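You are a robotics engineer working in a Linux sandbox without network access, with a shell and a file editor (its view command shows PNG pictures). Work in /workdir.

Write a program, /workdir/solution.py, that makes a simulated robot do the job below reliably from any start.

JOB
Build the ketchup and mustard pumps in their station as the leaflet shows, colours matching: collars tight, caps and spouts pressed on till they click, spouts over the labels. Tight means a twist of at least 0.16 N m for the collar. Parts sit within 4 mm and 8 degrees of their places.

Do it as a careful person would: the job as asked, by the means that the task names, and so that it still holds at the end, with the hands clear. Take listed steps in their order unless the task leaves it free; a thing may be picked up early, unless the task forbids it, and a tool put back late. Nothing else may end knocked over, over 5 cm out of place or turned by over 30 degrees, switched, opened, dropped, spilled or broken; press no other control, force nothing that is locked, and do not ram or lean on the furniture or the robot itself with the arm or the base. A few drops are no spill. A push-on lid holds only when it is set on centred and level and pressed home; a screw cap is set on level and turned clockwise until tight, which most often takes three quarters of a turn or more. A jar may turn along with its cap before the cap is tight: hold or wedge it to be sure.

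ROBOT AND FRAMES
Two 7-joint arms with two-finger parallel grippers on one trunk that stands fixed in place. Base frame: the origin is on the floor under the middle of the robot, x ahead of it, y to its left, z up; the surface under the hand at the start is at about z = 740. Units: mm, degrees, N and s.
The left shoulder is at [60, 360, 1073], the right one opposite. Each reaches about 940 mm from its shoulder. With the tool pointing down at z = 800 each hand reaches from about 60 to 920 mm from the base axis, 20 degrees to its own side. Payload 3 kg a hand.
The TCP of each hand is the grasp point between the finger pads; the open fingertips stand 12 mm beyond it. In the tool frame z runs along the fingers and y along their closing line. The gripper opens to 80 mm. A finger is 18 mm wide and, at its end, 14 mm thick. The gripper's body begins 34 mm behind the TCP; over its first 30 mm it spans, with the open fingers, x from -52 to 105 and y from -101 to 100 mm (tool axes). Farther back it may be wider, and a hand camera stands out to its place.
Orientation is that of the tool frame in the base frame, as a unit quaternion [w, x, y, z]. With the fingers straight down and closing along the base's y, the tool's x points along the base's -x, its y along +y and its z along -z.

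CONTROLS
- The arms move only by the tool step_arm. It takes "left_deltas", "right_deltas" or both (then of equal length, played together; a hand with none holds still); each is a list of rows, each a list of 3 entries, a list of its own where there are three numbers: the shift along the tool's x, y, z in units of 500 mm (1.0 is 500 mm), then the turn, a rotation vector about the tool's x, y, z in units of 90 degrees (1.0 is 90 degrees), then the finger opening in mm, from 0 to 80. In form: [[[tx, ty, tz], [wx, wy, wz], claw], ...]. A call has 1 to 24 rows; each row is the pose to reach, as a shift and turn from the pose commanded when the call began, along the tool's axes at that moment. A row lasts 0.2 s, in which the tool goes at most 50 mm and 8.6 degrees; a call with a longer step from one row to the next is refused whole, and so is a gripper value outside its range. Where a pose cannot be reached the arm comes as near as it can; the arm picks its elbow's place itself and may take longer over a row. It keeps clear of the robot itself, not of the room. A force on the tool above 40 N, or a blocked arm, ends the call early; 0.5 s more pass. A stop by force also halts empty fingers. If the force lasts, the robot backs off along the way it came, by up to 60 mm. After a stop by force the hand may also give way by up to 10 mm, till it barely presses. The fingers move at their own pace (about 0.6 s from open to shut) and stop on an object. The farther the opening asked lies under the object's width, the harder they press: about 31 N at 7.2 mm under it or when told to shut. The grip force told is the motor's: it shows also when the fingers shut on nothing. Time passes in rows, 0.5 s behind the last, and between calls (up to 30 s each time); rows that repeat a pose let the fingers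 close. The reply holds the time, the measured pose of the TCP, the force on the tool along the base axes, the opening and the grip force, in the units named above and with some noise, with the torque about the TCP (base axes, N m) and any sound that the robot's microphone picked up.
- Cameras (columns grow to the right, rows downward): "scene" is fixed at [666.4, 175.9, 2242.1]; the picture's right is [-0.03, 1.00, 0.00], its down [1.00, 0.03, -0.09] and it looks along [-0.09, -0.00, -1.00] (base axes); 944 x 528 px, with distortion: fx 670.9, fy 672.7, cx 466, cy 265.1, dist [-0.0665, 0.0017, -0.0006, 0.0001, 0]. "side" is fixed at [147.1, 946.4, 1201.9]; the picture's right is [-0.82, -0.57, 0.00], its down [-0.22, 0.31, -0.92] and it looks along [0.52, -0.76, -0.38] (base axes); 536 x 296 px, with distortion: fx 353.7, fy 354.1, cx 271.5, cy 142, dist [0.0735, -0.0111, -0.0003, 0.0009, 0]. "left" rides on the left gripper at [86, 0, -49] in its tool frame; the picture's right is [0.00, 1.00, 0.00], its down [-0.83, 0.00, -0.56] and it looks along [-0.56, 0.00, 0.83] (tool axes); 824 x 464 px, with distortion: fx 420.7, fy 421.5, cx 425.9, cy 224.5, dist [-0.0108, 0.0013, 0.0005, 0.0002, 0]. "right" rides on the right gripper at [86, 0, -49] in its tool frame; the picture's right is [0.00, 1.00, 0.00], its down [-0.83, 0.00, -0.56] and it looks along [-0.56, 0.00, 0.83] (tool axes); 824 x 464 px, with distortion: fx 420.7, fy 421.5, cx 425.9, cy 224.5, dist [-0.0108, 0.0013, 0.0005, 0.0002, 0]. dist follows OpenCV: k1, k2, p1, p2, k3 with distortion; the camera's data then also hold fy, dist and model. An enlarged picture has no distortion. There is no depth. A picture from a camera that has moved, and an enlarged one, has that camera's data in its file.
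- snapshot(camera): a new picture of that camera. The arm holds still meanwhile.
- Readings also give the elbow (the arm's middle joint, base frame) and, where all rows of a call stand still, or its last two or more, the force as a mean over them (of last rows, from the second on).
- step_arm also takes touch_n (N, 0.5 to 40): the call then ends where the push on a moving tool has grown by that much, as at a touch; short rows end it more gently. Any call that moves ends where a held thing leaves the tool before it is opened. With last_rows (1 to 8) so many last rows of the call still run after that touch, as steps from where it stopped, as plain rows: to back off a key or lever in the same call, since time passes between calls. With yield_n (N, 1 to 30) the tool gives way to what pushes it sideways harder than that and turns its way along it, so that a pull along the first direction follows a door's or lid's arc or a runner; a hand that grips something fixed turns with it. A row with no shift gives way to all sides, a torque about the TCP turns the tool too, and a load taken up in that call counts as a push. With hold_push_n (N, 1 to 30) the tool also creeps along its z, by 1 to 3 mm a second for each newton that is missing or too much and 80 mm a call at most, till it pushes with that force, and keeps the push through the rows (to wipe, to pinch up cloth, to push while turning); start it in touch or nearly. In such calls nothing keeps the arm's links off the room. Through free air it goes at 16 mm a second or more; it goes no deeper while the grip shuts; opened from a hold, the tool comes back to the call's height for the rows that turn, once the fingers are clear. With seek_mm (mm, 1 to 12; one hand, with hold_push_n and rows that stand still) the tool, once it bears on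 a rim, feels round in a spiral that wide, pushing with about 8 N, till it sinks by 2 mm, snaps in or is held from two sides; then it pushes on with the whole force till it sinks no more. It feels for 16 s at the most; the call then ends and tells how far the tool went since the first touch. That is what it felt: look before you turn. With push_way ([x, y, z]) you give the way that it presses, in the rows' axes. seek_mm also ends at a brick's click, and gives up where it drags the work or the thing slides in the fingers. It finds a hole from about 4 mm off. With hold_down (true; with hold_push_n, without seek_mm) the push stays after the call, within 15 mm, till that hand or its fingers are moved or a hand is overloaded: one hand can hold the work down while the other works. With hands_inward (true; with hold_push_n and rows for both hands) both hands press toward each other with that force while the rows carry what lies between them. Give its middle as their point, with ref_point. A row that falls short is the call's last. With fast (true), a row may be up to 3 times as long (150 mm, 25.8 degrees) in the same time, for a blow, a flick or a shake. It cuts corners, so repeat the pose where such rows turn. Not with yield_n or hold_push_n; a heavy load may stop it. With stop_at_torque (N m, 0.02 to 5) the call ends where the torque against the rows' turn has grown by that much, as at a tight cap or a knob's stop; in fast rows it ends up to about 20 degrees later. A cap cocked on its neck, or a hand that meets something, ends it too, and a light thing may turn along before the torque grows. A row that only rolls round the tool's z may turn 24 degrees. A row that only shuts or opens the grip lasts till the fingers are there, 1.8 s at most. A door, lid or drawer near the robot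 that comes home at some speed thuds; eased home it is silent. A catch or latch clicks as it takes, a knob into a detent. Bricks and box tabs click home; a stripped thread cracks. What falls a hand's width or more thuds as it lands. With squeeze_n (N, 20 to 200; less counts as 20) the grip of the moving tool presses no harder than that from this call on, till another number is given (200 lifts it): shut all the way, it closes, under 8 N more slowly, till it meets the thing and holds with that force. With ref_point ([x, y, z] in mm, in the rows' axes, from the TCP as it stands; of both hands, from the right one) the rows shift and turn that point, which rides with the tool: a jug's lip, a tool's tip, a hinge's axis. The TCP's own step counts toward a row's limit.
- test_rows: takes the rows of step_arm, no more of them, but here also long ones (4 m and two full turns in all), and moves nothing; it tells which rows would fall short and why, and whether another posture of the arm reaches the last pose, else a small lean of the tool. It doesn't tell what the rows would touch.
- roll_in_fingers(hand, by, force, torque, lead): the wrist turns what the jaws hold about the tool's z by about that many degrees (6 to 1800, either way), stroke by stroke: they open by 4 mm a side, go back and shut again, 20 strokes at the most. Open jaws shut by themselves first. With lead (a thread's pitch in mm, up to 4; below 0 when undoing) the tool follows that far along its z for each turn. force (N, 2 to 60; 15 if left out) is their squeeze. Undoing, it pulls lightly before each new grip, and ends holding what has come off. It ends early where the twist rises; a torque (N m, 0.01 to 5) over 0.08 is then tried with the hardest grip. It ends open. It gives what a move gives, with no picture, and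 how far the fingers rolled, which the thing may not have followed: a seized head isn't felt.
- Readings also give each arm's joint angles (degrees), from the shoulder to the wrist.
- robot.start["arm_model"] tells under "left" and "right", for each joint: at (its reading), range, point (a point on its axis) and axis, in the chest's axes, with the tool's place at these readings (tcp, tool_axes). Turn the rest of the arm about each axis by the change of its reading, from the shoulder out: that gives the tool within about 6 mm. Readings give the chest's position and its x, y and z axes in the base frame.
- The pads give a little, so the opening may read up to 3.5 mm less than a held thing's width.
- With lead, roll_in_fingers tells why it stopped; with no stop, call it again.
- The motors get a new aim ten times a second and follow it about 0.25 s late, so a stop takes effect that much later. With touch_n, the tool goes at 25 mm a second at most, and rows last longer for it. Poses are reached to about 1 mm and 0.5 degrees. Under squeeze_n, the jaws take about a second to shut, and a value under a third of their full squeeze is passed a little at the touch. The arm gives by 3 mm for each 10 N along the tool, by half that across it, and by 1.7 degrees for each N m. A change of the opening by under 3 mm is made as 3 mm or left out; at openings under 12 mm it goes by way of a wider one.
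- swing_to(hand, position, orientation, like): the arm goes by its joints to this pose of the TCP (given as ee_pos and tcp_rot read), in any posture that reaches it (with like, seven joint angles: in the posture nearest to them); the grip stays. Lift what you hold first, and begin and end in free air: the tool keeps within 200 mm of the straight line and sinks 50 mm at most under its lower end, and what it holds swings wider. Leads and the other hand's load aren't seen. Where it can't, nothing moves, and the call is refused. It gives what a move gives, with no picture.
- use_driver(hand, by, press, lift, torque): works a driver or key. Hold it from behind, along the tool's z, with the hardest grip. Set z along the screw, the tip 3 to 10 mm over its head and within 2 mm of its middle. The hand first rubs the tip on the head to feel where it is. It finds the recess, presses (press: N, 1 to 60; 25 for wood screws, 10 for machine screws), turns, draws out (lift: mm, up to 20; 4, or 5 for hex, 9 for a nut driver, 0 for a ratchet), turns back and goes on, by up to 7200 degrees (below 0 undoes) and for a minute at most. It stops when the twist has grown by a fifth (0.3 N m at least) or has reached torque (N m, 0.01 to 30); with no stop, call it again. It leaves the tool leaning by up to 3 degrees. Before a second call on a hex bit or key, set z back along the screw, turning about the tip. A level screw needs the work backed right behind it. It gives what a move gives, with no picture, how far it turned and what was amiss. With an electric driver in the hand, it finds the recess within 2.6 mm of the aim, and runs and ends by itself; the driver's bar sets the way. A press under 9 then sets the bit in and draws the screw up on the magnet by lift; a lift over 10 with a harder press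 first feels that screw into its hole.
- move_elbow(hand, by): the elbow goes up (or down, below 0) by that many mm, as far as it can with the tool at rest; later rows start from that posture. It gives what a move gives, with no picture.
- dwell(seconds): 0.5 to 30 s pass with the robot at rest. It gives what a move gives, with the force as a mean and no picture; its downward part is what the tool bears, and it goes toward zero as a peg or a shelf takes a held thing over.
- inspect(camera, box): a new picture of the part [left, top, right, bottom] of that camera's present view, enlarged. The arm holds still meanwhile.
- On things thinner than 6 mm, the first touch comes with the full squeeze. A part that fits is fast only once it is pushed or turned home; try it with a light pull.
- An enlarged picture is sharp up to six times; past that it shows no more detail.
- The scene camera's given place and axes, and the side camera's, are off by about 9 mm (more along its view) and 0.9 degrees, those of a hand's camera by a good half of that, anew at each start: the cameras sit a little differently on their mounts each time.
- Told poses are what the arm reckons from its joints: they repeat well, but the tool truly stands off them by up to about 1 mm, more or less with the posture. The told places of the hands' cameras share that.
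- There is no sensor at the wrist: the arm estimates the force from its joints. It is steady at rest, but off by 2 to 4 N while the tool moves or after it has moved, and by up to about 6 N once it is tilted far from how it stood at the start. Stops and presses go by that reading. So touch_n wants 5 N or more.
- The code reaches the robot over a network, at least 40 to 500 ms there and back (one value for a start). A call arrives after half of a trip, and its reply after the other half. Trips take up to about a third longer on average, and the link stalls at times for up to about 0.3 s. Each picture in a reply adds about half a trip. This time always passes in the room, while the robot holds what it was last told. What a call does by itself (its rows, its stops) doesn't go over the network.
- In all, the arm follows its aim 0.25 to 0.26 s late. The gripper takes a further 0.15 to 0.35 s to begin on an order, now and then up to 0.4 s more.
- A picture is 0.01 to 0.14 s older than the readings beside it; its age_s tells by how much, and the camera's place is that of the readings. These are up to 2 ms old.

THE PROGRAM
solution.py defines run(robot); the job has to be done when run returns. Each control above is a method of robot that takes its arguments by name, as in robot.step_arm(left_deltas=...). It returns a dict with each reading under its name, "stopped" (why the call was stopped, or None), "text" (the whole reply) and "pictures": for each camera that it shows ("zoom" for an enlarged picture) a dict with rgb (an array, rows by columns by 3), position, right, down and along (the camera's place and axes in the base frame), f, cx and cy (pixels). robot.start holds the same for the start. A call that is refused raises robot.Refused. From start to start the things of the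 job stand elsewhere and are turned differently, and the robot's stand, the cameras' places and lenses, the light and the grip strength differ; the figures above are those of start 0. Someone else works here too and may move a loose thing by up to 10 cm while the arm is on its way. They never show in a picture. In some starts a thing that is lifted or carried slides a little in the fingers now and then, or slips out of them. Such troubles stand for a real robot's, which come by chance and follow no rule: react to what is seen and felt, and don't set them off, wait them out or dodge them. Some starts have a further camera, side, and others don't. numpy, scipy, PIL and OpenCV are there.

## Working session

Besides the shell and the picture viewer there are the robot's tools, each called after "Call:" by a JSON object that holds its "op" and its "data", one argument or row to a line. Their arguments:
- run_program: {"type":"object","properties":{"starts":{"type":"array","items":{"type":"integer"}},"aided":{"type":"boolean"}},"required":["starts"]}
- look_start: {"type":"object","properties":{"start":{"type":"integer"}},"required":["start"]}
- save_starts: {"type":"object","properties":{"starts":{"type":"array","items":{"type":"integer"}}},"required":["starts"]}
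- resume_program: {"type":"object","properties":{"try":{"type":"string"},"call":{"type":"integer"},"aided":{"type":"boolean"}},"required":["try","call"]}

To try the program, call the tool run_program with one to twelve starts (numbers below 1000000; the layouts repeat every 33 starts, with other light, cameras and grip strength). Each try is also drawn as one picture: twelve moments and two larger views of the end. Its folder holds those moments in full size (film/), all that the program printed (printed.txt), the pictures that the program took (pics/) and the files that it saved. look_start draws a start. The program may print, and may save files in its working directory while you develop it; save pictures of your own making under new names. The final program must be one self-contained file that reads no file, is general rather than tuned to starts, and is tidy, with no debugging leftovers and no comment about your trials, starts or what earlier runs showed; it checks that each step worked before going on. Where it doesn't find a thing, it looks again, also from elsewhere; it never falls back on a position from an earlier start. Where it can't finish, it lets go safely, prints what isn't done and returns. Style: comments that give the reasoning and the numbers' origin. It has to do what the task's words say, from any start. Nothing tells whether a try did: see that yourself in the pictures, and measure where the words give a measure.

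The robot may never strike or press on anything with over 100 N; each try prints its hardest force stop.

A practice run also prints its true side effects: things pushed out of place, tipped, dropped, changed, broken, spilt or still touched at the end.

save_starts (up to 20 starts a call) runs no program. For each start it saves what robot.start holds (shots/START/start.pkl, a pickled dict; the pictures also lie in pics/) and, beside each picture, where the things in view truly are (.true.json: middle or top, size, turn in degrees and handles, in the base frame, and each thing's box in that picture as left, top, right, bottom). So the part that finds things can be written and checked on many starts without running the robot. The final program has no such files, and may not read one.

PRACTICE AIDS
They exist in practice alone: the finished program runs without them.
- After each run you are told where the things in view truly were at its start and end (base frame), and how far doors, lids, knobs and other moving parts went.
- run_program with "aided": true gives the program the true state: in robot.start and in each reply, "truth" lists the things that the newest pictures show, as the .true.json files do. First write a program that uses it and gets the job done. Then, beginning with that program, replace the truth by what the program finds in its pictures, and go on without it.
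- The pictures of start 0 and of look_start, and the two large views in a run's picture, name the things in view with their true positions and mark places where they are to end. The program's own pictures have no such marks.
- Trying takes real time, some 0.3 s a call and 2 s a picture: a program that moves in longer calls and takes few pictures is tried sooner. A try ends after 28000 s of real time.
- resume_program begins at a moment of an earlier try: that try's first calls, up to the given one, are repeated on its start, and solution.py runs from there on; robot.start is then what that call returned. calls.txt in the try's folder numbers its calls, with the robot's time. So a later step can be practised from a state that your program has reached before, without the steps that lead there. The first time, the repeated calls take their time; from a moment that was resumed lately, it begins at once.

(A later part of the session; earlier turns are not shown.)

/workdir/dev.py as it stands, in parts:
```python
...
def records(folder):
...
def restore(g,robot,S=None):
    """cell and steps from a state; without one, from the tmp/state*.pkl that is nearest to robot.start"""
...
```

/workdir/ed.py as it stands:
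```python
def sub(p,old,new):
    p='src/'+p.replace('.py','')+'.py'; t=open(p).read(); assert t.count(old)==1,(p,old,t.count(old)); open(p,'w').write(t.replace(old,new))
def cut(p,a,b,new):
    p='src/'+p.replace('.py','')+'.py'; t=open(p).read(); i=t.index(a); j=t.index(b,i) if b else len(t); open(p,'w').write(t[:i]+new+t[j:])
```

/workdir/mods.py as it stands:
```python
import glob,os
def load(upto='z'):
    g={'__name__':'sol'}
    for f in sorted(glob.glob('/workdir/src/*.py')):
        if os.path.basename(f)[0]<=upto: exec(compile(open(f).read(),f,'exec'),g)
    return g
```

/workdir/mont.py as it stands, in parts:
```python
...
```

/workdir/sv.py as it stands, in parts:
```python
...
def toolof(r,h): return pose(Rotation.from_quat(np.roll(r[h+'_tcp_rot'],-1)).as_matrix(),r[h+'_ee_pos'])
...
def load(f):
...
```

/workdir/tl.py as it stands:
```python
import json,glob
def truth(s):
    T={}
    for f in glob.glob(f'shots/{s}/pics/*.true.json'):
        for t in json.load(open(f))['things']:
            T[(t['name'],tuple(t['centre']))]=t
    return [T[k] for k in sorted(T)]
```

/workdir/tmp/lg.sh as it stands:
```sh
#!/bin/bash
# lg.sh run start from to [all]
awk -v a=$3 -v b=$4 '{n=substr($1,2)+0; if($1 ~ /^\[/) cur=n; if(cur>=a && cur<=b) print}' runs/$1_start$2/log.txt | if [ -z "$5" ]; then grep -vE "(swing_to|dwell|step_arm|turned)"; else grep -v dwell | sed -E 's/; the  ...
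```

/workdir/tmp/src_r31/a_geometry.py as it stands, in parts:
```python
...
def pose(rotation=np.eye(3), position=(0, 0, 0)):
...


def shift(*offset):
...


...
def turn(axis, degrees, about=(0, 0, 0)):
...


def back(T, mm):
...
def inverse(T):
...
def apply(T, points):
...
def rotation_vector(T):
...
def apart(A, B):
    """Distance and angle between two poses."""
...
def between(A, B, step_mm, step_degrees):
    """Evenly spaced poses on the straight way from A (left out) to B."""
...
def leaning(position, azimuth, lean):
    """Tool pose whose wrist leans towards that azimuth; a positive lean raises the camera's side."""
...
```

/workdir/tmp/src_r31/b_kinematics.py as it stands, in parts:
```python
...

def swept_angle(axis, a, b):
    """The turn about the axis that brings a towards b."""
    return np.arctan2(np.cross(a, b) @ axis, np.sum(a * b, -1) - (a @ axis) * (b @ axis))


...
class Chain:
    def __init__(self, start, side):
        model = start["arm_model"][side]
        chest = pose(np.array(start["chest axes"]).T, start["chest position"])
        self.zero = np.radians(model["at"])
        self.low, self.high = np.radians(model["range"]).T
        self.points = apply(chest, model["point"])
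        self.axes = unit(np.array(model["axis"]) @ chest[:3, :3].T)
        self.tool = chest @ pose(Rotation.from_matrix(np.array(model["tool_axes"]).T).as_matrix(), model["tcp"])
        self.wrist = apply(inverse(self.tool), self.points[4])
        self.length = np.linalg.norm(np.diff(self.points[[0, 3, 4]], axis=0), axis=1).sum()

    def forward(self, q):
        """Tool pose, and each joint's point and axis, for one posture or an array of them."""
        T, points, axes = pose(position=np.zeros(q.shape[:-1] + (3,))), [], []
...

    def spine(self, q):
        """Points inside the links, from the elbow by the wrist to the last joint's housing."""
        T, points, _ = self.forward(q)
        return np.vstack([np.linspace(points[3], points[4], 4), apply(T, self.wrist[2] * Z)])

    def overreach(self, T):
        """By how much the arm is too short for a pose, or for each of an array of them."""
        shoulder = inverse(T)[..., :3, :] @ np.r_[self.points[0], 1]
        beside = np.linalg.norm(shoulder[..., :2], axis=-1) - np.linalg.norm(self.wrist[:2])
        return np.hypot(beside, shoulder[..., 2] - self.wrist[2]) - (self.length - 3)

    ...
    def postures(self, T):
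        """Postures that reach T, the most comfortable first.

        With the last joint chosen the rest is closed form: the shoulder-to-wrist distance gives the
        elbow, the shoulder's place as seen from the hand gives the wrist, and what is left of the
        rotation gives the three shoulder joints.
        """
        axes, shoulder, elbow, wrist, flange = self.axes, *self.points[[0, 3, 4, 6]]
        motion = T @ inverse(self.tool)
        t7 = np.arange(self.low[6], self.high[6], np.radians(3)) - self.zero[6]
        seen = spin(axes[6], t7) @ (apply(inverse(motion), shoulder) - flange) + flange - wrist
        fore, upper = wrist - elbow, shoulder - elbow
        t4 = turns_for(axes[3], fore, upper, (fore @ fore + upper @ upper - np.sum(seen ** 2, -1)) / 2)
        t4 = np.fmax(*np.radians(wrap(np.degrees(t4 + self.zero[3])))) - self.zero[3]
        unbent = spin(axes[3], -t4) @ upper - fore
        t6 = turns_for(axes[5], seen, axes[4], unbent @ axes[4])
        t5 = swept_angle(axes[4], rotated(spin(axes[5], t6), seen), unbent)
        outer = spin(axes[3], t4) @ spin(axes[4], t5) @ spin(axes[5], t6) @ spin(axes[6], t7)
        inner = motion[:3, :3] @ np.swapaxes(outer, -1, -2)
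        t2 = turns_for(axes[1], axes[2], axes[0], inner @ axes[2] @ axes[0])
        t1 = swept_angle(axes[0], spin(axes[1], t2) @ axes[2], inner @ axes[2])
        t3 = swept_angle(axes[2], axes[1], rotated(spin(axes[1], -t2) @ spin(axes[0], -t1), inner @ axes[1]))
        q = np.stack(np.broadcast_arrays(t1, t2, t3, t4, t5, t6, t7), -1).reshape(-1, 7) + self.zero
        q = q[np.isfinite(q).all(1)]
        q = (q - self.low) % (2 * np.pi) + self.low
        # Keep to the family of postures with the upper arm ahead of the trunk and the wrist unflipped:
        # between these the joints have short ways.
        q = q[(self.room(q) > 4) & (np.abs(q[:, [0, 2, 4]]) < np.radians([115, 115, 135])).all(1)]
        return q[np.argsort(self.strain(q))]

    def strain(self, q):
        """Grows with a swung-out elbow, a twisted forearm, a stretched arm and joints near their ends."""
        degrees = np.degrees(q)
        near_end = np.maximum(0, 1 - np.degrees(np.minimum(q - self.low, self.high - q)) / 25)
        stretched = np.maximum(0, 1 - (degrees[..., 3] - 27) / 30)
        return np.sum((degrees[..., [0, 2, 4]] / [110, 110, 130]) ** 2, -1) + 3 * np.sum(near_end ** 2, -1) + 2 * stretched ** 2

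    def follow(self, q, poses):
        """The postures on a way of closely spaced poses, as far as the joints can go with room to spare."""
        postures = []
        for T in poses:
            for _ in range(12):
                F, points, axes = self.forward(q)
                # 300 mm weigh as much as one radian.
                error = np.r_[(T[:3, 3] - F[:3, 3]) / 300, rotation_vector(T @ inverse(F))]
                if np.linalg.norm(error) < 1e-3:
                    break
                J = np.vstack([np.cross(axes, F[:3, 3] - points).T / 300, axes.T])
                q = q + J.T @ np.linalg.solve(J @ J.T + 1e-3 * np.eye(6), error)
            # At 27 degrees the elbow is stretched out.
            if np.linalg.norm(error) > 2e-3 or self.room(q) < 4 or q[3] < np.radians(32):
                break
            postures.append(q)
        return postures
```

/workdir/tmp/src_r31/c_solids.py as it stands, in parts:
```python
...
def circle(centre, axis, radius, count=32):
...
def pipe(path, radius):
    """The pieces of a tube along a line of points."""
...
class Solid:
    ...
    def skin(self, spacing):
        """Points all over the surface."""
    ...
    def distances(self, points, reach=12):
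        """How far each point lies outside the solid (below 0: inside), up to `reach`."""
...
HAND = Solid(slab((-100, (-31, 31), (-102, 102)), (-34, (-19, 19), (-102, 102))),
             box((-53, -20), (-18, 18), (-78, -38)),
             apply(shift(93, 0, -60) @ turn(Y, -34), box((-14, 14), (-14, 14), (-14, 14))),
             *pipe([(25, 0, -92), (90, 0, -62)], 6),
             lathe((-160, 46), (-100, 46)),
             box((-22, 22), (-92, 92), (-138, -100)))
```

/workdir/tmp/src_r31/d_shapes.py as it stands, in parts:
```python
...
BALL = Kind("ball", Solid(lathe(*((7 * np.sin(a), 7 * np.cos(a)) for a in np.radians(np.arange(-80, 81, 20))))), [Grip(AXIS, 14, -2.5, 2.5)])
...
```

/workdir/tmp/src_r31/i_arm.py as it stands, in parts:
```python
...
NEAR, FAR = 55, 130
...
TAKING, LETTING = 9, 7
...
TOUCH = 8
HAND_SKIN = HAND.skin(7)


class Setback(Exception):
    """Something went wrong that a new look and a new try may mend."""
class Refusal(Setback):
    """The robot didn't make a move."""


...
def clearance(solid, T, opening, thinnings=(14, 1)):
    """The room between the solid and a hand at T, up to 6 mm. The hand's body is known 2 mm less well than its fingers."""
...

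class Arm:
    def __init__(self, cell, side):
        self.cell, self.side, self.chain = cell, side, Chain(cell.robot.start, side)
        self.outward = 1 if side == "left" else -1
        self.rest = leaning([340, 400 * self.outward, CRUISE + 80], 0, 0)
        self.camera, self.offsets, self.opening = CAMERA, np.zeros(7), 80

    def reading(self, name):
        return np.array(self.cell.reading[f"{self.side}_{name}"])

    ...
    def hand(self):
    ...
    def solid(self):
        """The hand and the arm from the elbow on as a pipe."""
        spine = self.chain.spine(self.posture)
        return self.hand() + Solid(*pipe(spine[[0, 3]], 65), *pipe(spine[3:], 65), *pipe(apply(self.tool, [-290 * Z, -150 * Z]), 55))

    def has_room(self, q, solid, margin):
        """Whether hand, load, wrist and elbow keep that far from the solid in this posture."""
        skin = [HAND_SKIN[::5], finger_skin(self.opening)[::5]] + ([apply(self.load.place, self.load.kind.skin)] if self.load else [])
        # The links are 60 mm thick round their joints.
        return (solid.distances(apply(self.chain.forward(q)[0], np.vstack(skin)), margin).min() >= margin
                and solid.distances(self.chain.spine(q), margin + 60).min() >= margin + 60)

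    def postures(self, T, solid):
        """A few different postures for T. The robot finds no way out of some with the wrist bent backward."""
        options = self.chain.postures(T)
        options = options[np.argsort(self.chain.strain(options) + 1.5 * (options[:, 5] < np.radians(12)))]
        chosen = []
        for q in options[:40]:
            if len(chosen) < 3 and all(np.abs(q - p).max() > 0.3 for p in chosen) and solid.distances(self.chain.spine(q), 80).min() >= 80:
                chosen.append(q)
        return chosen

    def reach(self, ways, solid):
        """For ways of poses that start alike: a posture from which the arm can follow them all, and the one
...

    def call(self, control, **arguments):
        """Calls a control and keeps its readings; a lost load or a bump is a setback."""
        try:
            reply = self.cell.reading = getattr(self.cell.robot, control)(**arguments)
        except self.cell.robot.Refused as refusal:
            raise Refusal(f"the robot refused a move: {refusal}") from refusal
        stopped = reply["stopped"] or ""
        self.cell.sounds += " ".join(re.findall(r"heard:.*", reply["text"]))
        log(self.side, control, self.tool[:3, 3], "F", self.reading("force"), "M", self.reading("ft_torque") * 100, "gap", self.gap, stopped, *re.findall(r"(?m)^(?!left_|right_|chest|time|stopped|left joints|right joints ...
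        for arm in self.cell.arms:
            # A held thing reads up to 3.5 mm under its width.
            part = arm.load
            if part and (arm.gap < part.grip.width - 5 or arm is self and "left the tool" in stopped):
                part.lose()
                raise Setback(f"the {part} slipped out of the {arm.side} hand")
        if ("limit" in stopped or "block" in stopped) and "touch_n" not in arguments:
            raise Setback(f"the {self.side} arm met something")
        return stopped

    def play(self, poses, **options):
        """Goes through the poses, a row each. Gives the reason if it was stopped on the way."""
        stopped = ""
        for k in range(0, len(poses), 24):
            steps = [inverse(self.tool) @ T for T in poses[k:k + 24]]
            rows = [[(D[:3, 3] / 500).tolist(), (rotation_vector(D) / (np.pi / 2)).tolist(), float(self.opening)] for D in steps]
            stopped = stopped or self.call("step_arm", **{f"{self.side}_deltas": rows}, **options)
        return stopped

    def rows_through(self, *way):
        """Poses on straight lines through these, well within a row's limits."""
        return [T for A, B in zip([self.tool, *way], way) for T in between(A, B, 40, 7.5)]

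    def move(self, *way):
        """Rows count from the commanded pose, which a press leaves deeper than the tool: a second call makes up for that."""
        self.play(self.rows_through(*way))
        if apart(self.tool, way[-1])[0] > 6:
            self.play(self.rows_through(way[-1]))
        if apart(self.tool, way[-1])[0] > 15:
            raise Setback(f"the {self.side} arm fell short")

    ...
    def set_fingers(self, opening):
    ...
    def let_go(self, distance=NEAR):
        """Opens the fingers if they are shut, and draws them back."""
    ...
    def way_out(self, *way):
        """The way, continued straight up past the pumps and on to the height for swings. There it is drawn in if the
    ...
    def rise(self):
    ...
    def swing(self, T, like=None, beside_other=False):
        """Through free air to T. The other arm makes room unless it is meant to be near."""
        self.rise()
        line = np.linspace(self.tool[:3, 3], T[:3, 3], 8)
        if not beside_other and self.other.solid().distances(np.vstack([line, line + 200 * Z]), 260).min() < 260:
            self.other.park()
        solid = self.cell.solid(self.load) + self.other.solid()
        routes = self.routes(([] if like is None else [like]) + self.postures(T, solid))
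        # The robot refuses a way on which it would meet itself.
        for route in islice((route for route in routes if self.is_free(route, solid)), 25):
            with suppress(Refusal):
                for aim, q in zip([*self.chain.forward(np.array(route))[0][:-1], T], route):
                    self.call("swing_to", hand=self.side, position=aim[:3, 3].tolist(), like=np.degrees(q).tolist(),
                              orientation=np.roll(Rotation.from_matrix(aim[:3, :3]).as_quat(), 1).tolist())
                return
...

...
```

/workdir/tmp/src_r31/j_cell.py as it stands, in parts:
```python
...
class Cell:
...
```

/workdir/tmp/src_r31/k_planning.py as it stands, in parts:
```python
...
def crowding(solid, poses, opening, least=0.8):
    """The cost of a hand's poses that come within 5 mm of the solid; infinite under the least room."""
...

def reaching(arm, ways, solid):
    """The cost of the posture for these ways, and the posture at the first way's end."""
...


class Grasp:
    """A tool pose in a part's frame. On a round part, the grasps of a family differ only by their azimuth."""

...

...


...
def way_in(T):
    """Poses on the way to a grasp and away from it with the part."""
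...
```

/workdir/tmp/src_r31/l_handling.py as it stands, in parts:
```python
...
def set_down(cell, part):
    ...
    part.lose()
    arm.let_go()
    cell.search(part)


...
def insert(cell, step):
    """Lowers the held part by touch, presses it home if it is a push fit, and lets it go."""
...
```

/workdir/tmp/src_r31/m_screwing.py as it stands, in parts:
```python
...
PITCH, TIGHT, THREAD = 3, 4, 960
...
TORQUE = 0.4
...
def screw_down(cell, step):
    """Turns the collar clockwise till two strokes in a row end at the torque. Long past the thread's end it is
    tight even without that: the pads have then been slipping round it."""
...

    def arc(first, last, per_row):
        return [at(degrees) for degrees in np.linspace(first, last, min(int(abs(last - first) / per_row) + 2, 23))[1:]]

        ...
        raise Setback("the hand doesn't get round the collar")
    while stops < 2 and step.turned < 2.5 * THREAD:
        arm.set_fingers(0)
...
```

```bash
cd /workdir && cat > tmp/cmd.py <<'E'
import sys; sys.path.insert(0,'.')
from sv import *
f,a,b,side=sys.argv[1],int(sys.argv[2]),int(sys.argv[3]),sys.argv[4]; rec=dev.records('runs/'+f)
C=None
for k in range(a,b):
    n,kw,r=rec[k]
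    if isinstance(r,str) or 'left_ee_pos' not in r: continue
    M=toolof(r,side)
    if n=='swing_to': C=pose(Rotation.from_quat(np.roll(kw['orientation'],-1)).as_matrix(),kw['position'])
    if n=='step_arm' and side+'_deltas' in kw and C is not None:
        t,w,_=kw[side+'_deltas'][-1]; C=C@pose(Rotation.from_rotvec(np.array(w)*np.pi/2).as_matrix(),np.array(t)*500)
        if r['stopped']: C=M
    if C is not None: print(k,n,'cmd',C[:3,3],'err',M[:3,3]-C[:3,3],np.degrees(rotation_vector(M@inverse(C))),'F',np.array(r[side+'_force']),r[side+'_finger_gap'],(r['stopped'] or '')[:60])
E
python tmp/cmd.py 031_start7 314 345 left; python -c "
import dev;print(dev.records('runs/031_start7')[337][2]['text'])"
```

```text
314 swing_to cmd [ 696.6   55.7 1040. ] err [-0.   0.3  0.2] [-0.1  0.2  0.2] F [-3.2  0.3 -0.5] 49.6 
315 step_arm cmd [703.4  51.9 915.8] err [ 0.4 -0.5  0. ] [ 0.1 -0.1  0. ] F [-1.5  1.9 -0.2] 49.6 
316 dwell cmd [703.4  51.9 915.8] err [ 0.3 -0.3 -0.2] [-0.1  0.  -0.1] F [-1.7  1.9 -0.4] 49.6 
318 step_arm cmd [722.2  81.4 873.8] err [ 0.4 -0.4  0.2] [ 0.1 -0.2  0.1] F [-2.9 -2.1 -0.6] 49.6 
319 step_arm cmd [722.2  81.4 873.8] err [-0.5  1.  -0.3] [ 0.2 -0.   0.1] F [-5.6  0.8 -1.4] 40.5 
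320 step_arm cmd [722.4  84.8 872.8] err [-0.2 -0.1  0.7] [-0.1 -0.1 -0.2] F [-1.2  2.3 -2.4] 40.3 
321 step_arm cmd [722.4  84.8 872.8] err [ 0.2 -0.3 -0. ] [-0.1 -0.1 -0.2] F [ 1.9  2.1 -2.8] 49.3 
322 step_arm cmd [722.   81.3 872.1] err [ 0.4 -0.5 -0. ] [-0.4  0.1 -0.1] F [-1.4 -0.8 -0.5] 49.3 
323 step_arm cmd [722.   81.3 872.1] err [-0.6  0.3 -0.1] [-0.1  0.   0. ] F [-4.9  1.7  0.7] 40.5 
324 step_arm cmd [722.2  84.6 871.1] err [-0.4  1.1  0.2] [ 0.1  0.1 -0. ] F [-2.7  1.2 -4.4] 40.5 
325 step_arm cmd [722.2  84.6 871.1] err [-0.4  1.1  0.2] [ 0.1  0.1 -0. ] F [ 1.5 -2.4 -4. ] 49.4 
326 step_arm cmd [722.7  79.9 870.9] err [0.1 0.1 0.1] [-0.1 -0.1  0. ] F [-2.5  0.1 -0.8] 49.4 
327 step_arm cmd [722.7  79.9 870.9] err [-0.6  1.5 -0.4] [0.3 0.2 0.3] F [-5.3  3.9  0.5] 39.9 
328 step_arm cmd [722.9  83.2 869.9] err [-0.3  2.6 -0.3] [0.3 0.2 0.1] F [-2.5  5.2 -3.1] 40.0 
329 step_arm cmd [722.9  83.2 869.9] err [-0.4  2.6 -0.4] [0.3 0.1 0. ] F [ 1.2  0.7 -3.4] 49.0 
330 step_arm cmd [722.6  78.4 870.5] err [-0.3 -0.2  0.8] [-0.   0.1  0.2] F [-1.7  0.1  0.6] 49.0 
331 step_arm cmd [722.6  78.4 870.5] err [-1.2  1.4 -0.3] [0.2 0.3 0.2] F [-6.5  3.4  1.1] 40.5 
332 step_arm cmd [722.8  81.8 869.5] err [ 0.4  4.4 -0.1] [ 0.5 -0.   0.5] F [-1.7 10.2 -3.9] 40.0 
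333 step_arm cmd [722.8  81.8 869.5] err [ 0.4  4.4 -0.2] [ 0.5 -0.1  0.4] F [ 2.   1.9 -4.5] 49.0 
334 step_arm cmd [721.8  76.6 869.4] err [ 0.1 -0.5  1. ] [ 0.  -0.2  0. ] F [-3.1  0.7  1.3] 49.6 
335 step_arm cmd [721.8  76.6 869.4] err [-0.5  0.9  0.6] [ 0.2 -0.1  0.3] F [-4.5  1.4  0.1] 40.7 
336 step_arm cmd [722.   79.9 868.4] err [2.  8.  0.8] [ 0.6 -0.4  0.7] F [ 1.1 13.9 -2.5] 40.7 
337 step_arm cmd [722.   79.9 868.4] err [2.  8.5 0.2] [ 0.4 -0.3  0.7] F [ 2.2  0.4 -2.9] 48.9 
338 step_arm cmd [720.2  72.5 867.9] err [ 0.3  0.1 -0.3] [-0.3  0.  -0.1] F [-3.2 -0.8 -0.8] 48.9 
339 step_arm cmd [720.2  72.5 867.9] err [-0.6 -0.5  1.1] [-0.   0.  -0.1] F [-5.6 -1.2  0.8] 39.1 
340 step_arm cmd [720.4  75.9 866.9] err [4.7 8.  2. ] [ 0.4 -0.5  0.9] F [10.4 13.4  1.1] 38.5 
341 step_arm cmd [720.4  75.9 866.9] err [5.1 7.7 1.7] [ 0.5 -0.5  1. ] F [ 3.4 -0.4 -4.2] 49.3 
342 step_arm cmd [717.1  73.3 865.5] err [ 1.9 -2.2  2.6] [-0.1 -0.3 -0.2] F [ 5.8 -6.5  3. ] 52.2 
343 step_arm cmd [717.1  73.3 865.5] err [ 1.8 -1.5  2.9] [ 0.1 -0.3 -0.1] F [ 7.9 -6.9  4.1] 40.9 
344 step_arm cmd [717.4  76.6 864.4] err [3.2 6.  0.6] [ 0.4 -0.5  0.3] F [ 5.   8.3 -3.7] 40.7 
time: 567.7
left_ee_pos: [724.0, 88.4, 868.6]
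left_tcp_rot: [0.178, 0.801, -0.49, 0.294]
left_force: [2.2, 0.4, -2.9]
left_mean force: [2.24, 0.5, -3.1]
left_ft_torque: [-0.13, 0.27, -0.33]
left_finger_gap: 48.9
left_finger_force: 0.1
left_joint angles: [-36.7, 68.4, 60.9, 102.9, -58.0, 19.0, -199.3]
left_elbow: [350.0, 486.9, 1152.1]
right_ee_pos: [339.9, -399.9, 1120.1]
right_tcp_rot: [0.001, 0.002, 1.0, 0.0]
right_force: [-2.3, -0.8, 0.3]
right_mean force: [-2.44, -0.95, 0.32]
right_ft_torque: [0.04, -0.12, -0.26]
right_finger_gap: 18.3
right_finger_force: 0.1
right_joint angles: [-3.3, -52.1, -3.8, 154.9, -3.1, 77.1, -4.7]
right_elbow: [-138.9, -354.0, 1332.1]
left joints allow a turn about the tool's z of: [10.0, -360.0]
chest position: [0.1, -0.1, 1073.0]
chest axes: [[1.0, 0.0, 0.0], [0.0, 1.0, 0.0], [0.0, 0.0, 1.0]]
```

```bash
cd /workdir && W=260 tmp/lg.sh 031 9 425 452 all; python tmp/cmd.py 031_start9 428 450 left
```

```text
[425 781s] left [677.7  42.4 871.7] F [-5.7  3.3  1.2] M [ -4.  -8. -18.] gap 40.0 
[426 787s] left [678.4  48.1 871.2] F [-2.3  4.5  5.1] M [44. -6. -6.] gap 39.8 
[426 787s] turned 120 240 0
[427 788s] left [678.4  48.1 871.2] F [ 0.5 -2.3  1. ] M [20.  2. -4.] gap 49.0 
[428 792s] left [678.5  40.1 870.6] F [-1.3 -0.6 -0.2] M [26. 10.  0.] gap 49.0 
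[429 794s] left [677.6  41.4 870.5] F [-6.6  3.6  1.6] M [32.  6. -3.] gap 40.2 
[430 798s] left [677.9  48.9 869.7] F [-6.9  5.4  2.5] M [58.  9.  8.] gap 40.2 
[430 798s] turned 120 360 0
[431 801s] left [677.8  49.  869.6] F [ 1.  -4.2 -0.6] M [44. 23.  4.] gap 49.3 
[432 804s] left [679.7  40.7 870.6] F [-3.9 -0.6 -0.8] M [41. -8. 15.] gap 49.8  left hand out of reach, approached as far as the arm can: row 11 (row 11: joint 6 at its end (1 is at the shoulder); short by 0.0 mm and 5.0 degrees)
[433 806s] left [679.4  44.  871.4] F [-6.2  6.1  1.7] M [ 57. -17.  16.] gap 40.0 
[434 808s] left [679.9  44.9 870.1] F [-1.1  3.8  3.5] M [12. 22. 10.] gap 39.8  left hand out of reach, approached as far as the arm can: row 11 (row 11: joint 5, 6 at its end (1 is at the shoulder); short by 1.0 mm and 3.0 degrees)
[434 808s] turned 74 435 0
[435 810s] left [679.8  44.9 870.1] F [-0.1 -2.7 -0.8] M [ 5.  4. 10.] gap 48.8 
refused row 1 steps farther than a row can; nothing moved
[436 810s] PRINT yellow pump's collar: the robot refused a move: row 1 steps farther than a row can; nothing moved
[437 812s] left [657.5  88.4 927.8] F [-2.  -3.4  0.9] M [27.  0. 18.] gap 48.8 
[438 813s] left [655.5  88.6 937.9] F [-1.2 -2.9  0.4] M [12.  2. 19.] gap 48.8  left hand out of reach, approached as far as the arm can: row 1 (row 1: joint 5, 6 at its end (1 is at the shoulder); short by 12.0 mm and 1.0 degrees)
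[439 815s] left [653.6  88.2 948.3] F [-0.4 -3.9 -0.7] M [10.  2. 15.] gap 48.8  left hand out of reach, approached as far as the arm can: row 1 (row 1: joint 5, 6 at its end (1 is at the shoulder); short by 24.0 mm and 1.0 degrees)
[439 815s] SCREW left 60 lean 40 [-0.  -1.9 20.3] 4.9
[440 823s] left [652.4  88.6 960. ] F [ 0.9 -3.2 -0.9] M [ 4. -1. -7.] gap 48.8  left hand out of reach, approached as far as the arm can: row 1 (row 1: joint 5, 6 at its end (1 is at the shoulder); short by 10.0 mm and 0.0 degrees)
[441 824s] left [651.1  87.8 968.8] F [-0.2 -2.9 -1.2] M [-9.  3.  3.] gap 48.8  left hand out of reach, approached as far as the arm can: row 1 (row 1: joint 5, 6 at its end (1 is at the shoulder); short by 18.0 mm and 1.0 degrees)
[441 824s] PRINT yellow pump's collar: the left arm fell short
[442 825s] left [649.7  88.3 980.5] F [ 0.7 -3.6 -0.1] M [10. 29. 14.] gap 48.8  left hand out of reach, approached as far as the arm can: row 2 (row 2: joint 5, 6 at its end (1 is at the shoulder); short by 24.0 mm and 1.0 degrees)
[443 825s] left [648.2  87.9 989.3] F [ 1.3 -4.2 -0.5] M [15. 17.  9.] gap 48.8  left hand out of reach, approached as far as the arm can: row 1 (row 1: joint 5, 6 at its end (1 is at the shoulder); short by 21.0 mm and 1.0 degrees)
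[443 825s] SCREW left 60 lean 40 [-0.  -1.9 20.3] 4.9
[444 832s] left [647.3  86.9 998.3] F [ 1.1 -4.4 -0.1] M [22. 17.  7.] gap 48.8  left hand out of reach, approached as far as the arm can: row 2 (row 2: joint 5, 6 at its end (1 is at the shoulder); short by 17.0 mm and 0.0 degrees)
[445 833s] left [ 646.3   87.5 1007.2] F [-0.7 -2.8  0.8] M [26. -5. 14.] gap 48.8  left hand out of reach, approached as far as the arm can: row 1 (row 1: joint 5, 6 at its end (1 is at the shoulder); short by 12.0 mm and 1.0 degrees)
[445 833s] PRINT yellow pump's collar: the left arm fell short
[446 834s] left [ 644.7   87.6 1017.2] F [ 0.2 -3.8  0.5] M [22.  9. 20.] gap 48.8  left hand out of reach, approached as far as the arm can: row 2 (row 2: joint 5, 6 at its end (1 is at the shoulder); short by 23.0 mm and 1.0 degrees)
[447 835s] left [ 644.2   87.6 1021.8] F [ 0.8 -3.4  0.6] M [12. 42.  8.] gap 48.8  left hand out of reach, approached as far as the arm can: row 1 (row 1: joint 5, 6 at its end (1 is at the shoulder); short by 18.0 mm and 1.0 degrees)
[447 835s] SCREW left 60 lean 40 [-0.  -1.9 20.3] 4.9
[448 846s] left swing_to [ 642.7   48.6 1040.4] F [-1.6 -2.3  1.5] M [32. -3. 27.] gap 48.8 
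[449 847s] left [642.5  47.3 911.2] F [-1.7 -1.7  2.2] M [18.  3. 12.] gap 48.8 
[451 848s] pump yellow [663.6  44.2 839.5] 0.83 moved [ 0.9 -1.7 -0.2] 0.2 ERR [ 0.7  0.2 -0. ] tilt 0/0 yaw -93/-94.0
[452 851s] left [678.7  42.4 869.2] F [-1.8 -3.3 -0.4] M [14.  5. 27.] gap 48.8 
448 swing_to cmd [ 642.5   46.9 1040. ] err [-0.5 -0.   0.2] [-0.1 -0.1 -0. ] F [-1.6 -2.3  1.5] 48.8 
449 step_arm cmd [641.8  45.3 911. ] err [-0.   0.2 -0. ] [-0.  -0.   0.1] F [-1.7 -1.7  2.2] 48.8 
```

```bash
cd /workdir && python - <<'E'
import dev,numpy as np
np.set_printoptions(precision=0,suppress=True,linewidth=170)
rec=dev.records('runs/031_start9')
for k in range(414,449):
    n,kw,r=rec[k]
    if not isinstance(r,str) and 'left_ee_pos' in r: print(k,n,np.array(r['left_joint angles']),np.array(r['left_elbow']))
m=rec[0][2]['arm_model']['left']; print(m['range'])
E
```

```text
414 step_arm [ -4. -52.  -3. 155.  -3.  77.  -5.] [-139.  351. 1332.]
415 swing_to [ -4. -52.  -3. 155.  -3.  77.  -5.] [-139.  351. 1332.]
416 swing_to [ 18.  34.  29.  83. -56.  83. -64.] [ 271.  250. 1297.]
417 step_arm [ 20.  42.  26.  87. -60.  75. -55.] [ 299.  237. 1259.]
418 dwell [ 20.  42.  26.  87. -60.  74. -55.] [ 299.  237. 1259.]
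420 step_arm [ 18.  45.  23.  88. -62.  70. -54.] [ 314.  243. 1242.]
421 step_arm [ 18.  45.  24.  88. -62.  70. -54.] [ 314.  244. 1243.]
422 step_arm [ -33.   63.   58.  109.  -63.   13. -188.] [ 350.  466. 1179.]
423 step_arm [ -33.   63.   58.  109.  -63.   13. -188.] [ 350.  467. 1179.]
424 step_arm [ 23.  44.  16.  88. -57.  67. -56.] [ 305.  230. 1246.]
425 step_arm [ 23.  44.  16.  88. -57.  67. -55.] [ 304.  229. 1246.]
426 step_arm [ -33.   62.   58.  109.  -62.   14. -188.] [ 350.  465. 1180.]
427 step_arm [ -33.   62.   58.  109.  -62.   14. -188.] [ 350.  465. 1180.]
428 step_arm [ 27.  44.  11.  88. -54.  65. -56.] [ 298.  220. 1247.]
429 step_arm [ 27.  43.  11.  88. -54.  65. -56.] [ 298.  220. 1248.]
430 step_arm [   4.   55.   18.   72. -150.  -33.  -75.] [ 361.  315. 1191.]
431 step_arm [   4.   55.   18.   72. -149.  -33.  -75.] [ 361.  316. 1191.]
432 step_arm [  65.   65.  -55.   70. -150.  -33.   35.] [ 249.  109. 1163.]
433 step_arm [  65.   65.  -55.   71. -150.  -32.   34.] [ 249.  110. 1164.]
434 step_arm [  -1.   58.   28.   68. -163.  -33.  -68.] [ 367.  325. 1179.]
435 step_arm [  -1.   58.   28.   68. -163.  -33.  -68.] [ 367.  325. 1179.]
437 step_arm [  -9.   47.   32.   82. -161.  -33.  -71.] [ 342.  363. 1238.]
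438 step_arm [ -10.   45.   32.   83. -160.  -33.  -71.] [ 337.  364. 1246.]
439 step_arm [ -12.   45.   36.   84. -164.  -32.  -68.] [ 334.  369. 1251.]
440 step_arm [ -12.   44.   36.   84. -164.  -33.  -67.] [ 330.  370. 1256.]
441 step_arm [ -13.   42.   36.   85. -163.  -33.  -67.] [ 326.  370. 1263.]
442 step_arm [ -13.   40.   36.   85. -162.  -33.  -67.] [ 320.  370. 1270.]
443 step_arm [ -13.   39.   36.   86. -162.  -33.  -67.] [ 316.  370. 1276.]
444 step_arm [ -13.   38.   36.   86. -161.  -33.  -66.] [ 312.  369. 1281.]
445 step_arm [ -14.   37.   37.   87. -161.  -33.  -67.] [ 308.  369. 1286.]
446 step_arm [ -14.   36.   37.   87. -160.  -33.  -66.] [ 302.  369. 1292.]
447 step_arm [ -16.   36.   40.   87. -164.  -33.  -63.] [ 302.  373. 1292.]
448 swing_to [  -6.   13.   35.  119.  -64.   24. -103.] [ 203.  327. 1365.]
[[-164.0, 164.0], [-99.0, 99.0], [-164.0, 164.0], [6.0, 174.0], [-164.0, 164.0], [-33.0, 179.0], [-209.0, 119.0]]
```

```bash
cd /workdir && cat > tmp/a3.py <<'E'
import sys; sys.path.insert(0,'.')
from sv import *
rec,S=load('031_start15')
for k in (81,259):
    cell,steps=dev.restore(G,None,dict(S[k],start=rec[0][2]))
    part=next(p for p in cell.parts if p.kind is BALL and p.pose is not None and p.pose[0,3]>850)
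    solid=cell.solid(part); res=[]
    for a in cell.arms:
      for az in range(0,360,10):
        for lean in range(-40,41,4):
          for side in (0,-6,6,-12,12):
            T=leaning(part.middle,az,lean)@turn(X,side)@shift(0,0,-7.5)
            o=a.chain.overreach(T)
            if o<5:
                c=clearance(solid,T,23)
                if c>-3: res.append((round(c,1),a.side,az,lean,side,round(float(o)),round(solid.distances(apply(T,HAND_SKIN),30).min()),a.reach([a.way_out(T,back(T,NEAR)),a.way_out(T)],solid) is not None,round(crowding(solid,way_in(T),23),1)))
    print(k,len(res))
    for r in sorted(res,reverse=True)[:14]: print('  ',*r)
print(a.chain.length,a.chain.wrist)
E
python tmp/a3.py; sed -n '/^def leaning/,/^$/p' src/a_geometry.py; sed -n '/^HAND/,$p' src/c_solids.py
```

```text
81 12
   -2.1 left 330 -16 0 -1 -8 True inf
   -2.1 left 140 24 -6 -9 -12 False inf
   -2.2 left 180 28 -6 -29 -9 False inf
   -2.2 left 180 24 -6 -22 -9 False inf
   -2.2 left 170 28 6 -25 -9 False inf
   -2.4 left 330 -20 6 -7 -8 True inf
   -2.5 left 190 32 -6 -32 -8 False inf
   -2.6 left 170 32 6 -31 -10 False inf
   -2.8 left 330 -24 6 -15 -8 True inf
   -2.9 left 310 -16 -6 -4 -8 True inf
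   -2.9 left 180 28 6 -19 -10 True inf
   -2.9 left 130 20 0 -3 -15 True inf
259 55
   0.2 left 150 16 0 -1 3 False 0.0
   -0.3 left 200 20 0 1 2 False inf
   -0.3 left 190 20 0 -5 5 False 0.0
   -0.3 left 180 20 0 -9 6 False 0.0
   -0.3 left 170 20 0 -11 5 False 0.0
   -0.3 left 160 20 0 -12 6 False 0.0
   -0.3 left 150 20 0 -11 2 False 0.3
   -0.8 left 200 24 0 -6 2 False inf
   -0.8 left 190 24 0 -13 8 False 0.0
   -0.8 left 180 24 0 -18 11 False 0.0
   -0.8 left 170 24 0 -20 12 False 0.0
   -0.8 left 160 24 0 -21 7 False 0.1
   -1.2 left 190 28 0 -20 8 False inf
   -1.2 left 180 28 0 -25 8 False inf
719.4073629424457 [  86.8  -14.1 -207. ]
def leaning(position, azimuth, lean):
    """Tool pose whose wrist leans towards that azimuth; a positive lean raises the camera's side."""
    return shift(position) @ turn(Z, azimuth) @ turn(Y, lean) @ DOWN
HAND = Solid(slab((-100, (-31, 31), (-102, 102)), (-34, (-19, 19), (-102, 102))),
             box((-53, -20), (-18, 18), (-78, -38)),
             apply(shift(93, 0, -60) @ turn(Y, -34), box((-14, 14), (-14, 14), (-14, 14))),
             *pipe([(25, 0, -92), (90, 0, -62)], 6),
             lathe((-160, 46), (-100, 46)),
             box((-22, 22), (-92, 92), (-138, -100)))
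```

```bash
cd /workdir && python - <<'E'
from ed import *
cut('b_kinematics','    def spine','    def overreach','''    def spine(self, q):
        """Points inside the links, from the elbow to the last joint's housing, for one posture or an array of them."""
        T, points, axes = self.forward(q)
        forearm = points[..., 4:5, :] + self.handedness * FOREARM @ axes[..., 4:6, :]
        return np.concatenate([points[..., 3:4, :], forearm, (T[..., :3, 3] + self.wrist[2] * T[..., :3, 2])[..., None, :]], -2)

''')
sub('b_kinematics','''        self.length = np.linalg.norm(np.diff(self.points[[0, 3, 4]], axis=0), axis=1).sum()
''','''        self.length = np.linalg.norm(np.diff(self.points[[0, 3, 4]], axis=0), axis=1).sum()
        # The arms are each other's mirror images, which reverses their axes.
        self.handedness = np.sign((self.points[4] - self.points[3]) @ self.axes[4])
''')
sub('b_kinematics','''

def swept_angle''','''
# The forearm's middle line, from the wrist along the fifth and the sixth joint's axis: it bends aside round the wrist.
FOREARM = np.array([(-384, 0), (-290, 0), (-200, 25), (-130, 65), (-65, 70), (0, 70), (0, 0)])


def swept_angle''')
E
cat > tmp/a4.py <<'E'
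import sys; sys.path.insert(0,'.')
from sv import *
ims=[]
for s,cam in ((0,'scene'),(0,'side'),(1,'scene'),(2,'side')):
    st=pickle.load(open(f'shots/{s}/start.pkl','rb'))
    if cam not in st['pictures']: continue
    P=st['pictures'][cam]; cell=Cell(SimpleNamespace(start=st)); k=2.5 if cam=='side' else 1.8
    im=cv2.resize(np.array(P['rgb'])[...,::-1],None,fx=k,fy=k,interpolation=cv2.INTER_CUBIC)
    R=np.array([P['right'],P['down'],P['along']])
    for a in cell.arms:
        for p in a.chain.spine(a.posture):
            c=R@(p-P['position']); 
            if c[2]<50: continue
            r2=(c[0]**2+c[1]**2)/c[2]**2; u=(c[:2]/c[2]*P['f']*(1+P['dist'][0]*r2)+[P['cx'],P['cy']])*k
            cv2.circle(im,tuple(map(int,u)),int(60*P['f']/c[2]*k),(0,0,255),1,cv2.LINE_AA)
    ims.append(im[:560,200:1500] if cam=='scene' else im[:560,:1300])
cv2.imwrite('tmp/m.png',np.vstack(ims[:2]))
E
python tmp/a4.py
```

```text
(no output)
```

View /workdir/tmp/m.png

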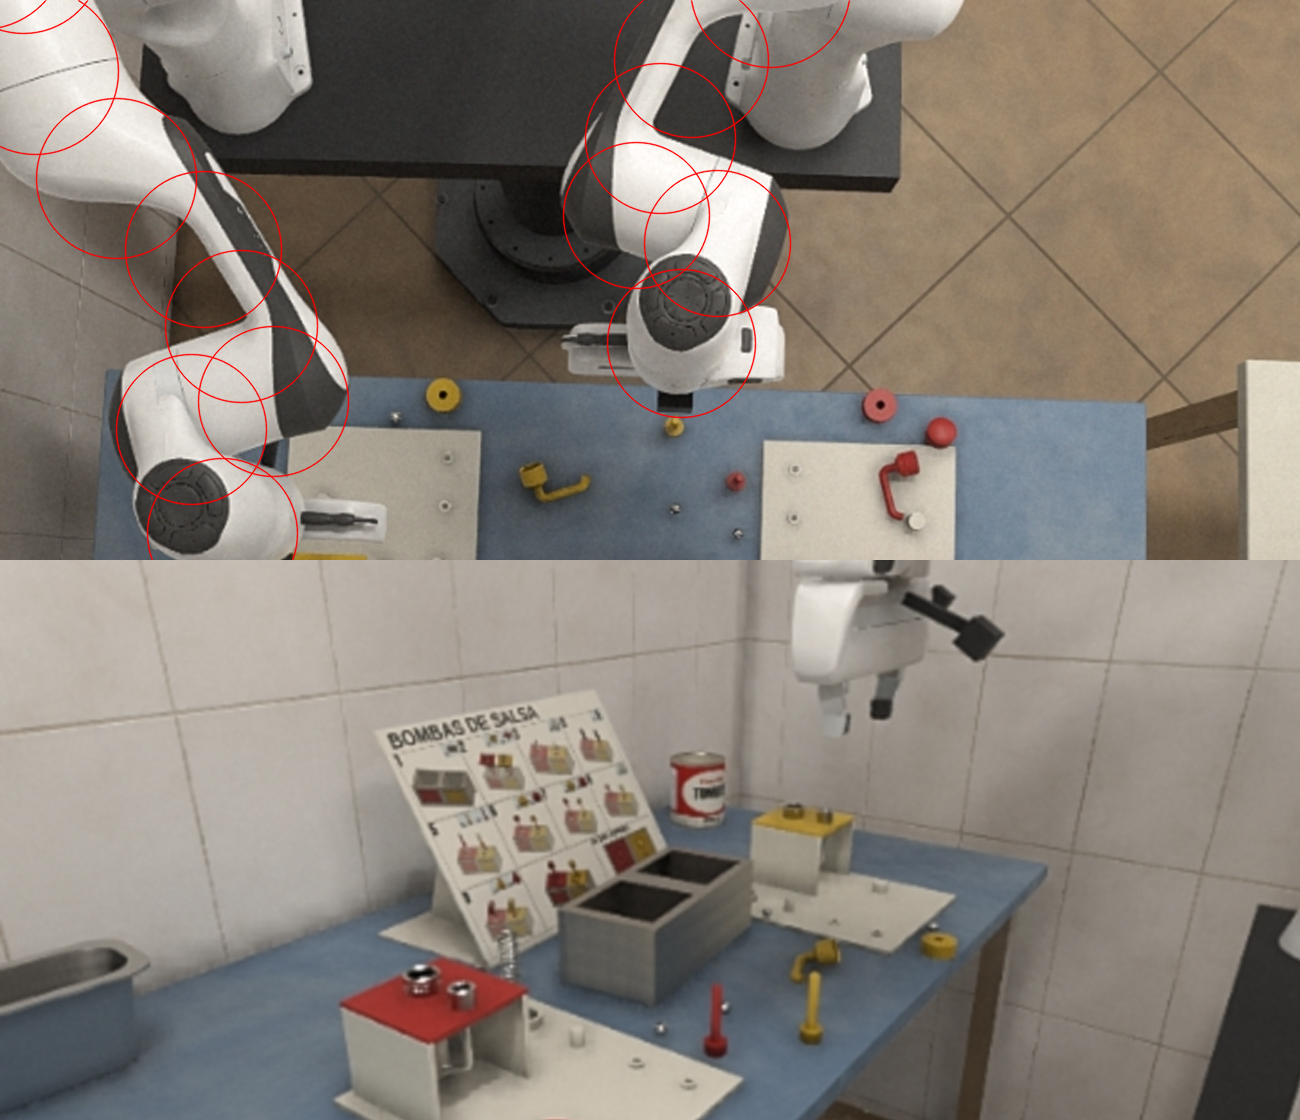

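```bash
cd /workdir && python - <<'E'
from ed import *
sub('b_kinematics','"""Postures that reach T, the most comfortable first.','"""Postures that reach T.')
sub('b_kinematics','''        q = q[(self.room(q) > 4) & (np.abs(q[:, [0, 2, 4]]) < np.radians([115, 115, 135])).all(1)]
        return q[np.argsort(self.strain(q))]
''','''        return q[(self.room(q) > 4) & (np.abs(q[:, [0, 2, 4]]) < np.radians([115, 115, 135])).all(1)]
''')
cut('b_kinematics','    def strain',None,'''    def strain(self, q):
        """Grows with a swung-out elbow, a twisted forearm, a stretched arm and joints near their ends. It grows with
        a straight wrist, too: there the arm is soft, and may flip into postures from which it finds no way out."""
        degrees = np.degrees(q)
        near_end = np.maximum(0, 1 - np.degrees(np.minimum(q - self.low, self.high - q)) / 25)
        stretched, straight = np.maximum(0, 1 - (degrees[..., 3] - 27) / 30), np.clip(1 - degrees[..., 5] / 35, 0, 1)
        return np.sum((degrees[..., [0, 2, 4]] / [110, 110, 130]) ** 2, -1) + 3 * np.sum(near_end ** 2, -1) + 2 * stretched ** 2 + 6 * straight ** 2

    def follow(self, q, way):
        """The postures on straight lines through these poses; none if the joints can't go there with room to spare."""
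        postures = []
        for T in (T for A, B in zip(way, way[1:]) for T in between(A, B, 60, 20)):
            for _ in range(12):
                F, points, axes = self.forward(q)
                # 300 mm weigh as much as one radian.
                error = np.r_[(T[:3, 3] - F[:3, 3]) / 300, rotation_vector(T @ inverse(F))]
                if np.linalg.norm(error) < 1e-3:
                    break
                J = np.vstack([np.cross(axes, F[:3, 3] - points).T / 300, axes.T])
                q = q + J.T @ np.linalg.solve(J @ J.T + 1e-3 * np.eye(6), error)
            # At 27 degrees the elbow is stretched out.
            if np.linalg.norm(error) > 2e-3 or self.room(q) < 4 or q[3] < np.radians(32):
                return []
            postures.append(q)
        return postures
''')
sub('i_arm','''HAND_SKIN = HAND.skin(7)
''','''# The links are this thick round their middle line.
LINK = 60
HAND_SKIN = HAND.skin(7)
''')
sub('i_arm','"""The robot didn\'t make a move."""','"""The robot didn\'t make a move, or not all of it."""')
sub('i_arm','''        spine = self.chain.spine(self.posture)
        return self.hand() + Solid(*pipe(spine[[0, 3]], 65), *pipe(spine[3:], 65), *pipe(apply(self.tool, [-290 * Z, -150 * Z]), 55))
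''','''        spine = self.chain.spine(self.posture)
        return self.hand() + Solid(*pipe(spine[[0, 1, 2, 4, 6, 7, 8]], LINK + 5), *pipe(apply(self.tool, [-290 * Z, -150 * Z]), LINK - 5))
''')
sub('i_arm','''        # The links are 60 mm thick round their joints.
''','')
sub('i_arm','margin + 60).min() >= margin + 60)','margin + LINK).min() >= margin + LINK)')
cut('i_arm','    def postures(self','    def call(','''    def posture_costs(self, postures, solid):
        """What speaks against each posture: its strain, and links within 30 mm of the solid. Under 8 mm is too
        near, as the robot doesn't keep the elbow quite where it is planned."""
        spines = self.chain.spine(postures)
        room = solid.distances(spines.reshape(-1, 3), LINK + 30).reshape(spines.shape[:2]).min(1) - LINK
        return np.where(room > 8, self.chain.strain(postures) / 2 + 2 * (1 - room / 30) ** 2, np.inf)

    def postures(self, T, solid):
        """Up to three different postures for T, the best first."""
        options, chosen = self.chain.postures(T), []
        costs = self.posture_costs(options, solid) if len(options) else []
        for k in np.argsort(costs)[:40]:
            if len(chosen) < 3 and costs[k] < np.inf and all(np.abs(options[k] - q).max() > 0.3 for q in chosen):
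                chosen.append(options[k])
        return chosen

    def reach(self, ways, solid):
        """For ways of poses that start alike: the cost of following them all from one posture, and the posture
        in which the first way then ends. An easy posture costs nothing."""
        best = np.inf, None
        for q in self.postures(ways[0][0], solid) if self.chain.overreach(np.concatenate(ways)).max() < 0 else []:
            if best[0] > 0.5 and all(paths := [self.chain.follow(q, way) for way in ways]):
                cost = max(0, self.posture_costs(np.vstack([q, *paths]), solid).max() - 0.4)
                best = (cost, paths[0][-1]) if cost < best[0] else best
        return best

''')
cut('i_arm','    def play(','    def rows_through','''    def play(self, poses, start=None, **options):
        """Goes through the poses, a row each. Rows count from the commanded pose, which is taken to be the tool's
        unless it is given. Gives the reason if the arm was stopped on the way."""
        stopped = ""
        for k in range(0, len(poses), 24):
            steps = [inverse(poses[k - 1] if k else self.tool if start is None else start) @ T for T in poses[k:k + 24]]
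            rows = [[(D[:3, 3] / 500).tolist(), (rotation_vector(D) / (np.pi / 2)).tolist(), float(self.opening)] for D in steps]
            stopped = stopped or self.call("step_arm", **{f"{self.side}_deltas": rows}, **options)
        return stopped

''')
sub('i_arm','raise Setback(f"the {self.side} arm fell short")','raise Refusal(f"the {self.side} arm fell short")')
sub('i_arm','''        self.rise()
        line =''','''        # With a joint at its end the arm may not get all the way up; the route is checked from wherever it is.
        with suppress(Refusal):
            self.rise()
        line =''')
cut('k_planning','def reaching','class Grasp:','')
import re
for f in ('k_planning','m_screwing'):
    t=open(f'src/{f}.py').read()
    t=re.sub(r'reaching\((arm\.other|giver\.other|arm|giver), ',r'\1.reach(',t); open(f'src/{f}.py','w').write(t)
cut('m_screwing','    while stops < 2','    arm.let_go()\n','''    while stops < 3 and step.turned < 2.5 * THREAD:
        arm.set_fingers(0)
        if abs(arm.gap - width + 1) > 3:
            raise Setback("the fingers got no hold of the collar")
        # A stop takes a quarter of a second: near the thread's end the hand turns slowly, or the station would turn along.
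        start, stroke = arm.tool, arc(0, plan.length, 7 if step.turned + plan.length < THREAD else 3)
        # The grip draws the tool aside of the commanded pose; rows from there would wander off, stroke by stroke.
        stopped = arm.play(stroke[1:], stroke[0], stop_at_torque=TORQUE)
        done, commanded = apart(start, arm.tool)[1], arm.tool if stopped else stroke[-1]
        stops = (stops + 1 if done < 25 else 1) if stopped else 0
        step.turned += done
        log("turned", round(done), round(step.turned), stops)
        arm.set_fingers(width + LETTING)
        arm.play(arm.rows_through(*arc(done, 0, 7)[1:], start=commanded), commanded)
''')
sub('m_screwing','''np.linspace(first, last, min(int(abs(last - first) / per_row) + 2, 23))[1:]]''','''np.linspace(first, last, min(int(abs(last - first) / per_row) + 2, 25))]''')
sub('m_screwing','till two strokes in a row','till three strokes in a row')
sub('m_screwing','arm.play(arm.rows_through(*arc(done, 0, 7)[1:], start=commanded), commanded)','arm.play(rows_through(commanded, *arc(done, 0, 7)[1:]), commanded)')
sub('i_arm','''    def rows_through(self, *way):
        """Poses on straight lines through these, well within a row's limits."""
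        return [T for A, B in zip([self.tool, *way], way) for T in between(A, B, 40, 7.5)]

''','')
sub('i_arm','''class Arm:
''','''def rows_through(*way):
    """Poses on straight lines from the first of these through the others, well within a row's limits."""
    return [T for A, B in zip(way, way[1:]) for T in between(A, B, 40, 7.5)]


class Arm:
''')
t=open('src/i_arm.py').read().replace('self.rows_through(','rows_through(self.tool, '); open('src/i_arm.py','w').write(t)
E
grep -n "rows_through\|reach(" src/*.py | cut -c1-170; sed -n '/^def between/,/^$/p' src/a_geometry.py; sed -n '/def distances/,/^$/p' src/c_solids.py
```

```text
src/b_kinematics.py:61:    def overreach(self, T):
src/i_arm.py:42:def rows_through(*way):
src/i_arm.py:111:    def reach(self, ways, solid):
src/i_arm.py:115:        for q in self.postures(ways[0][0], solid) if self.chain.overreach(np.concatenate(ways)).max() < 0 else []:
src/i_arm.py:152:        self.play(rows_through(self.tool, *way))
src/i_arm.py:154:            self.play(rows_through(self.tool, way[-1]))
src/i_arm.py:162:            stopped = self.play(rows_through(self.tool, T), touch_n=TOUCH)
src/k_planning.py:49:    return np.where(arm.chain.overreach(T) < 0, cost, np.inf)
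src/k_planning.py:106:                + max(0, arm.chain.overreach(T) + 6) / 2)
src/k_planning.py:124:        cost, posture = arm.reach(ways := [arm.way_out(T, back(T, NEAR)), arm.way_out(T)], solid)
src/k_planning.py:176:            cost, posture = arm.reach(ways, self.solid)
src/k_planning.py:225:            cost, giving = giver.reach([[given, given], [given, back(given, FAR)]], self.solid)
src/k_planning.py:227:            cost, taking = giver.other.reach([[taken, back(taken, FAR)]], self.solid)
src/k_planning.py:257:        cost, posture = arm.reach(ways := [arm.way_out(T)], solid)
src/k_planning.py:259:        yield min(3, *(arm.other.reach([arm.other.way_out(T @ turn(Z, half))], solid)[0] for half in (0, 180)))
src/m_screwing.py:26:        cost, posture = arm.reach(ways := [arm.way_out(arc[0], back(arc[0], NEAR)), arc], solid)
src/m_screwing.py:74:        arm.play(rows_through(commanded, *arc(done, 0, 7)[1:]), commanded)
def between(A, B, step_mm, step_degrees):
    """Evenly spaced poses on the straight way from A (left out) to B."""
    distance, angle = apart(A, B)
    count = int(max(1, np.ceil(distance / step_mm), np.ceil(angle / step_degrees)))
    D = inverse(A) @ B
    return [A @ twist(rotation_vector(D) * k / count, D[:3, 3] * k / count) for k in range(1, count + 1)]

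    def distances(self, points, reach=12):
        """How far each point lies outside the solid (below 0: inside), up to `reach`."""
        planes = self.near(points.min(0) - reach, points.max(0) + reach)
        if not len(planes):
            return np.full(len(points), float(reach))
        return np.minimum((planes[..., :3] @ points.T + planes[..., 3:]).max(1).min(0), reach)
```

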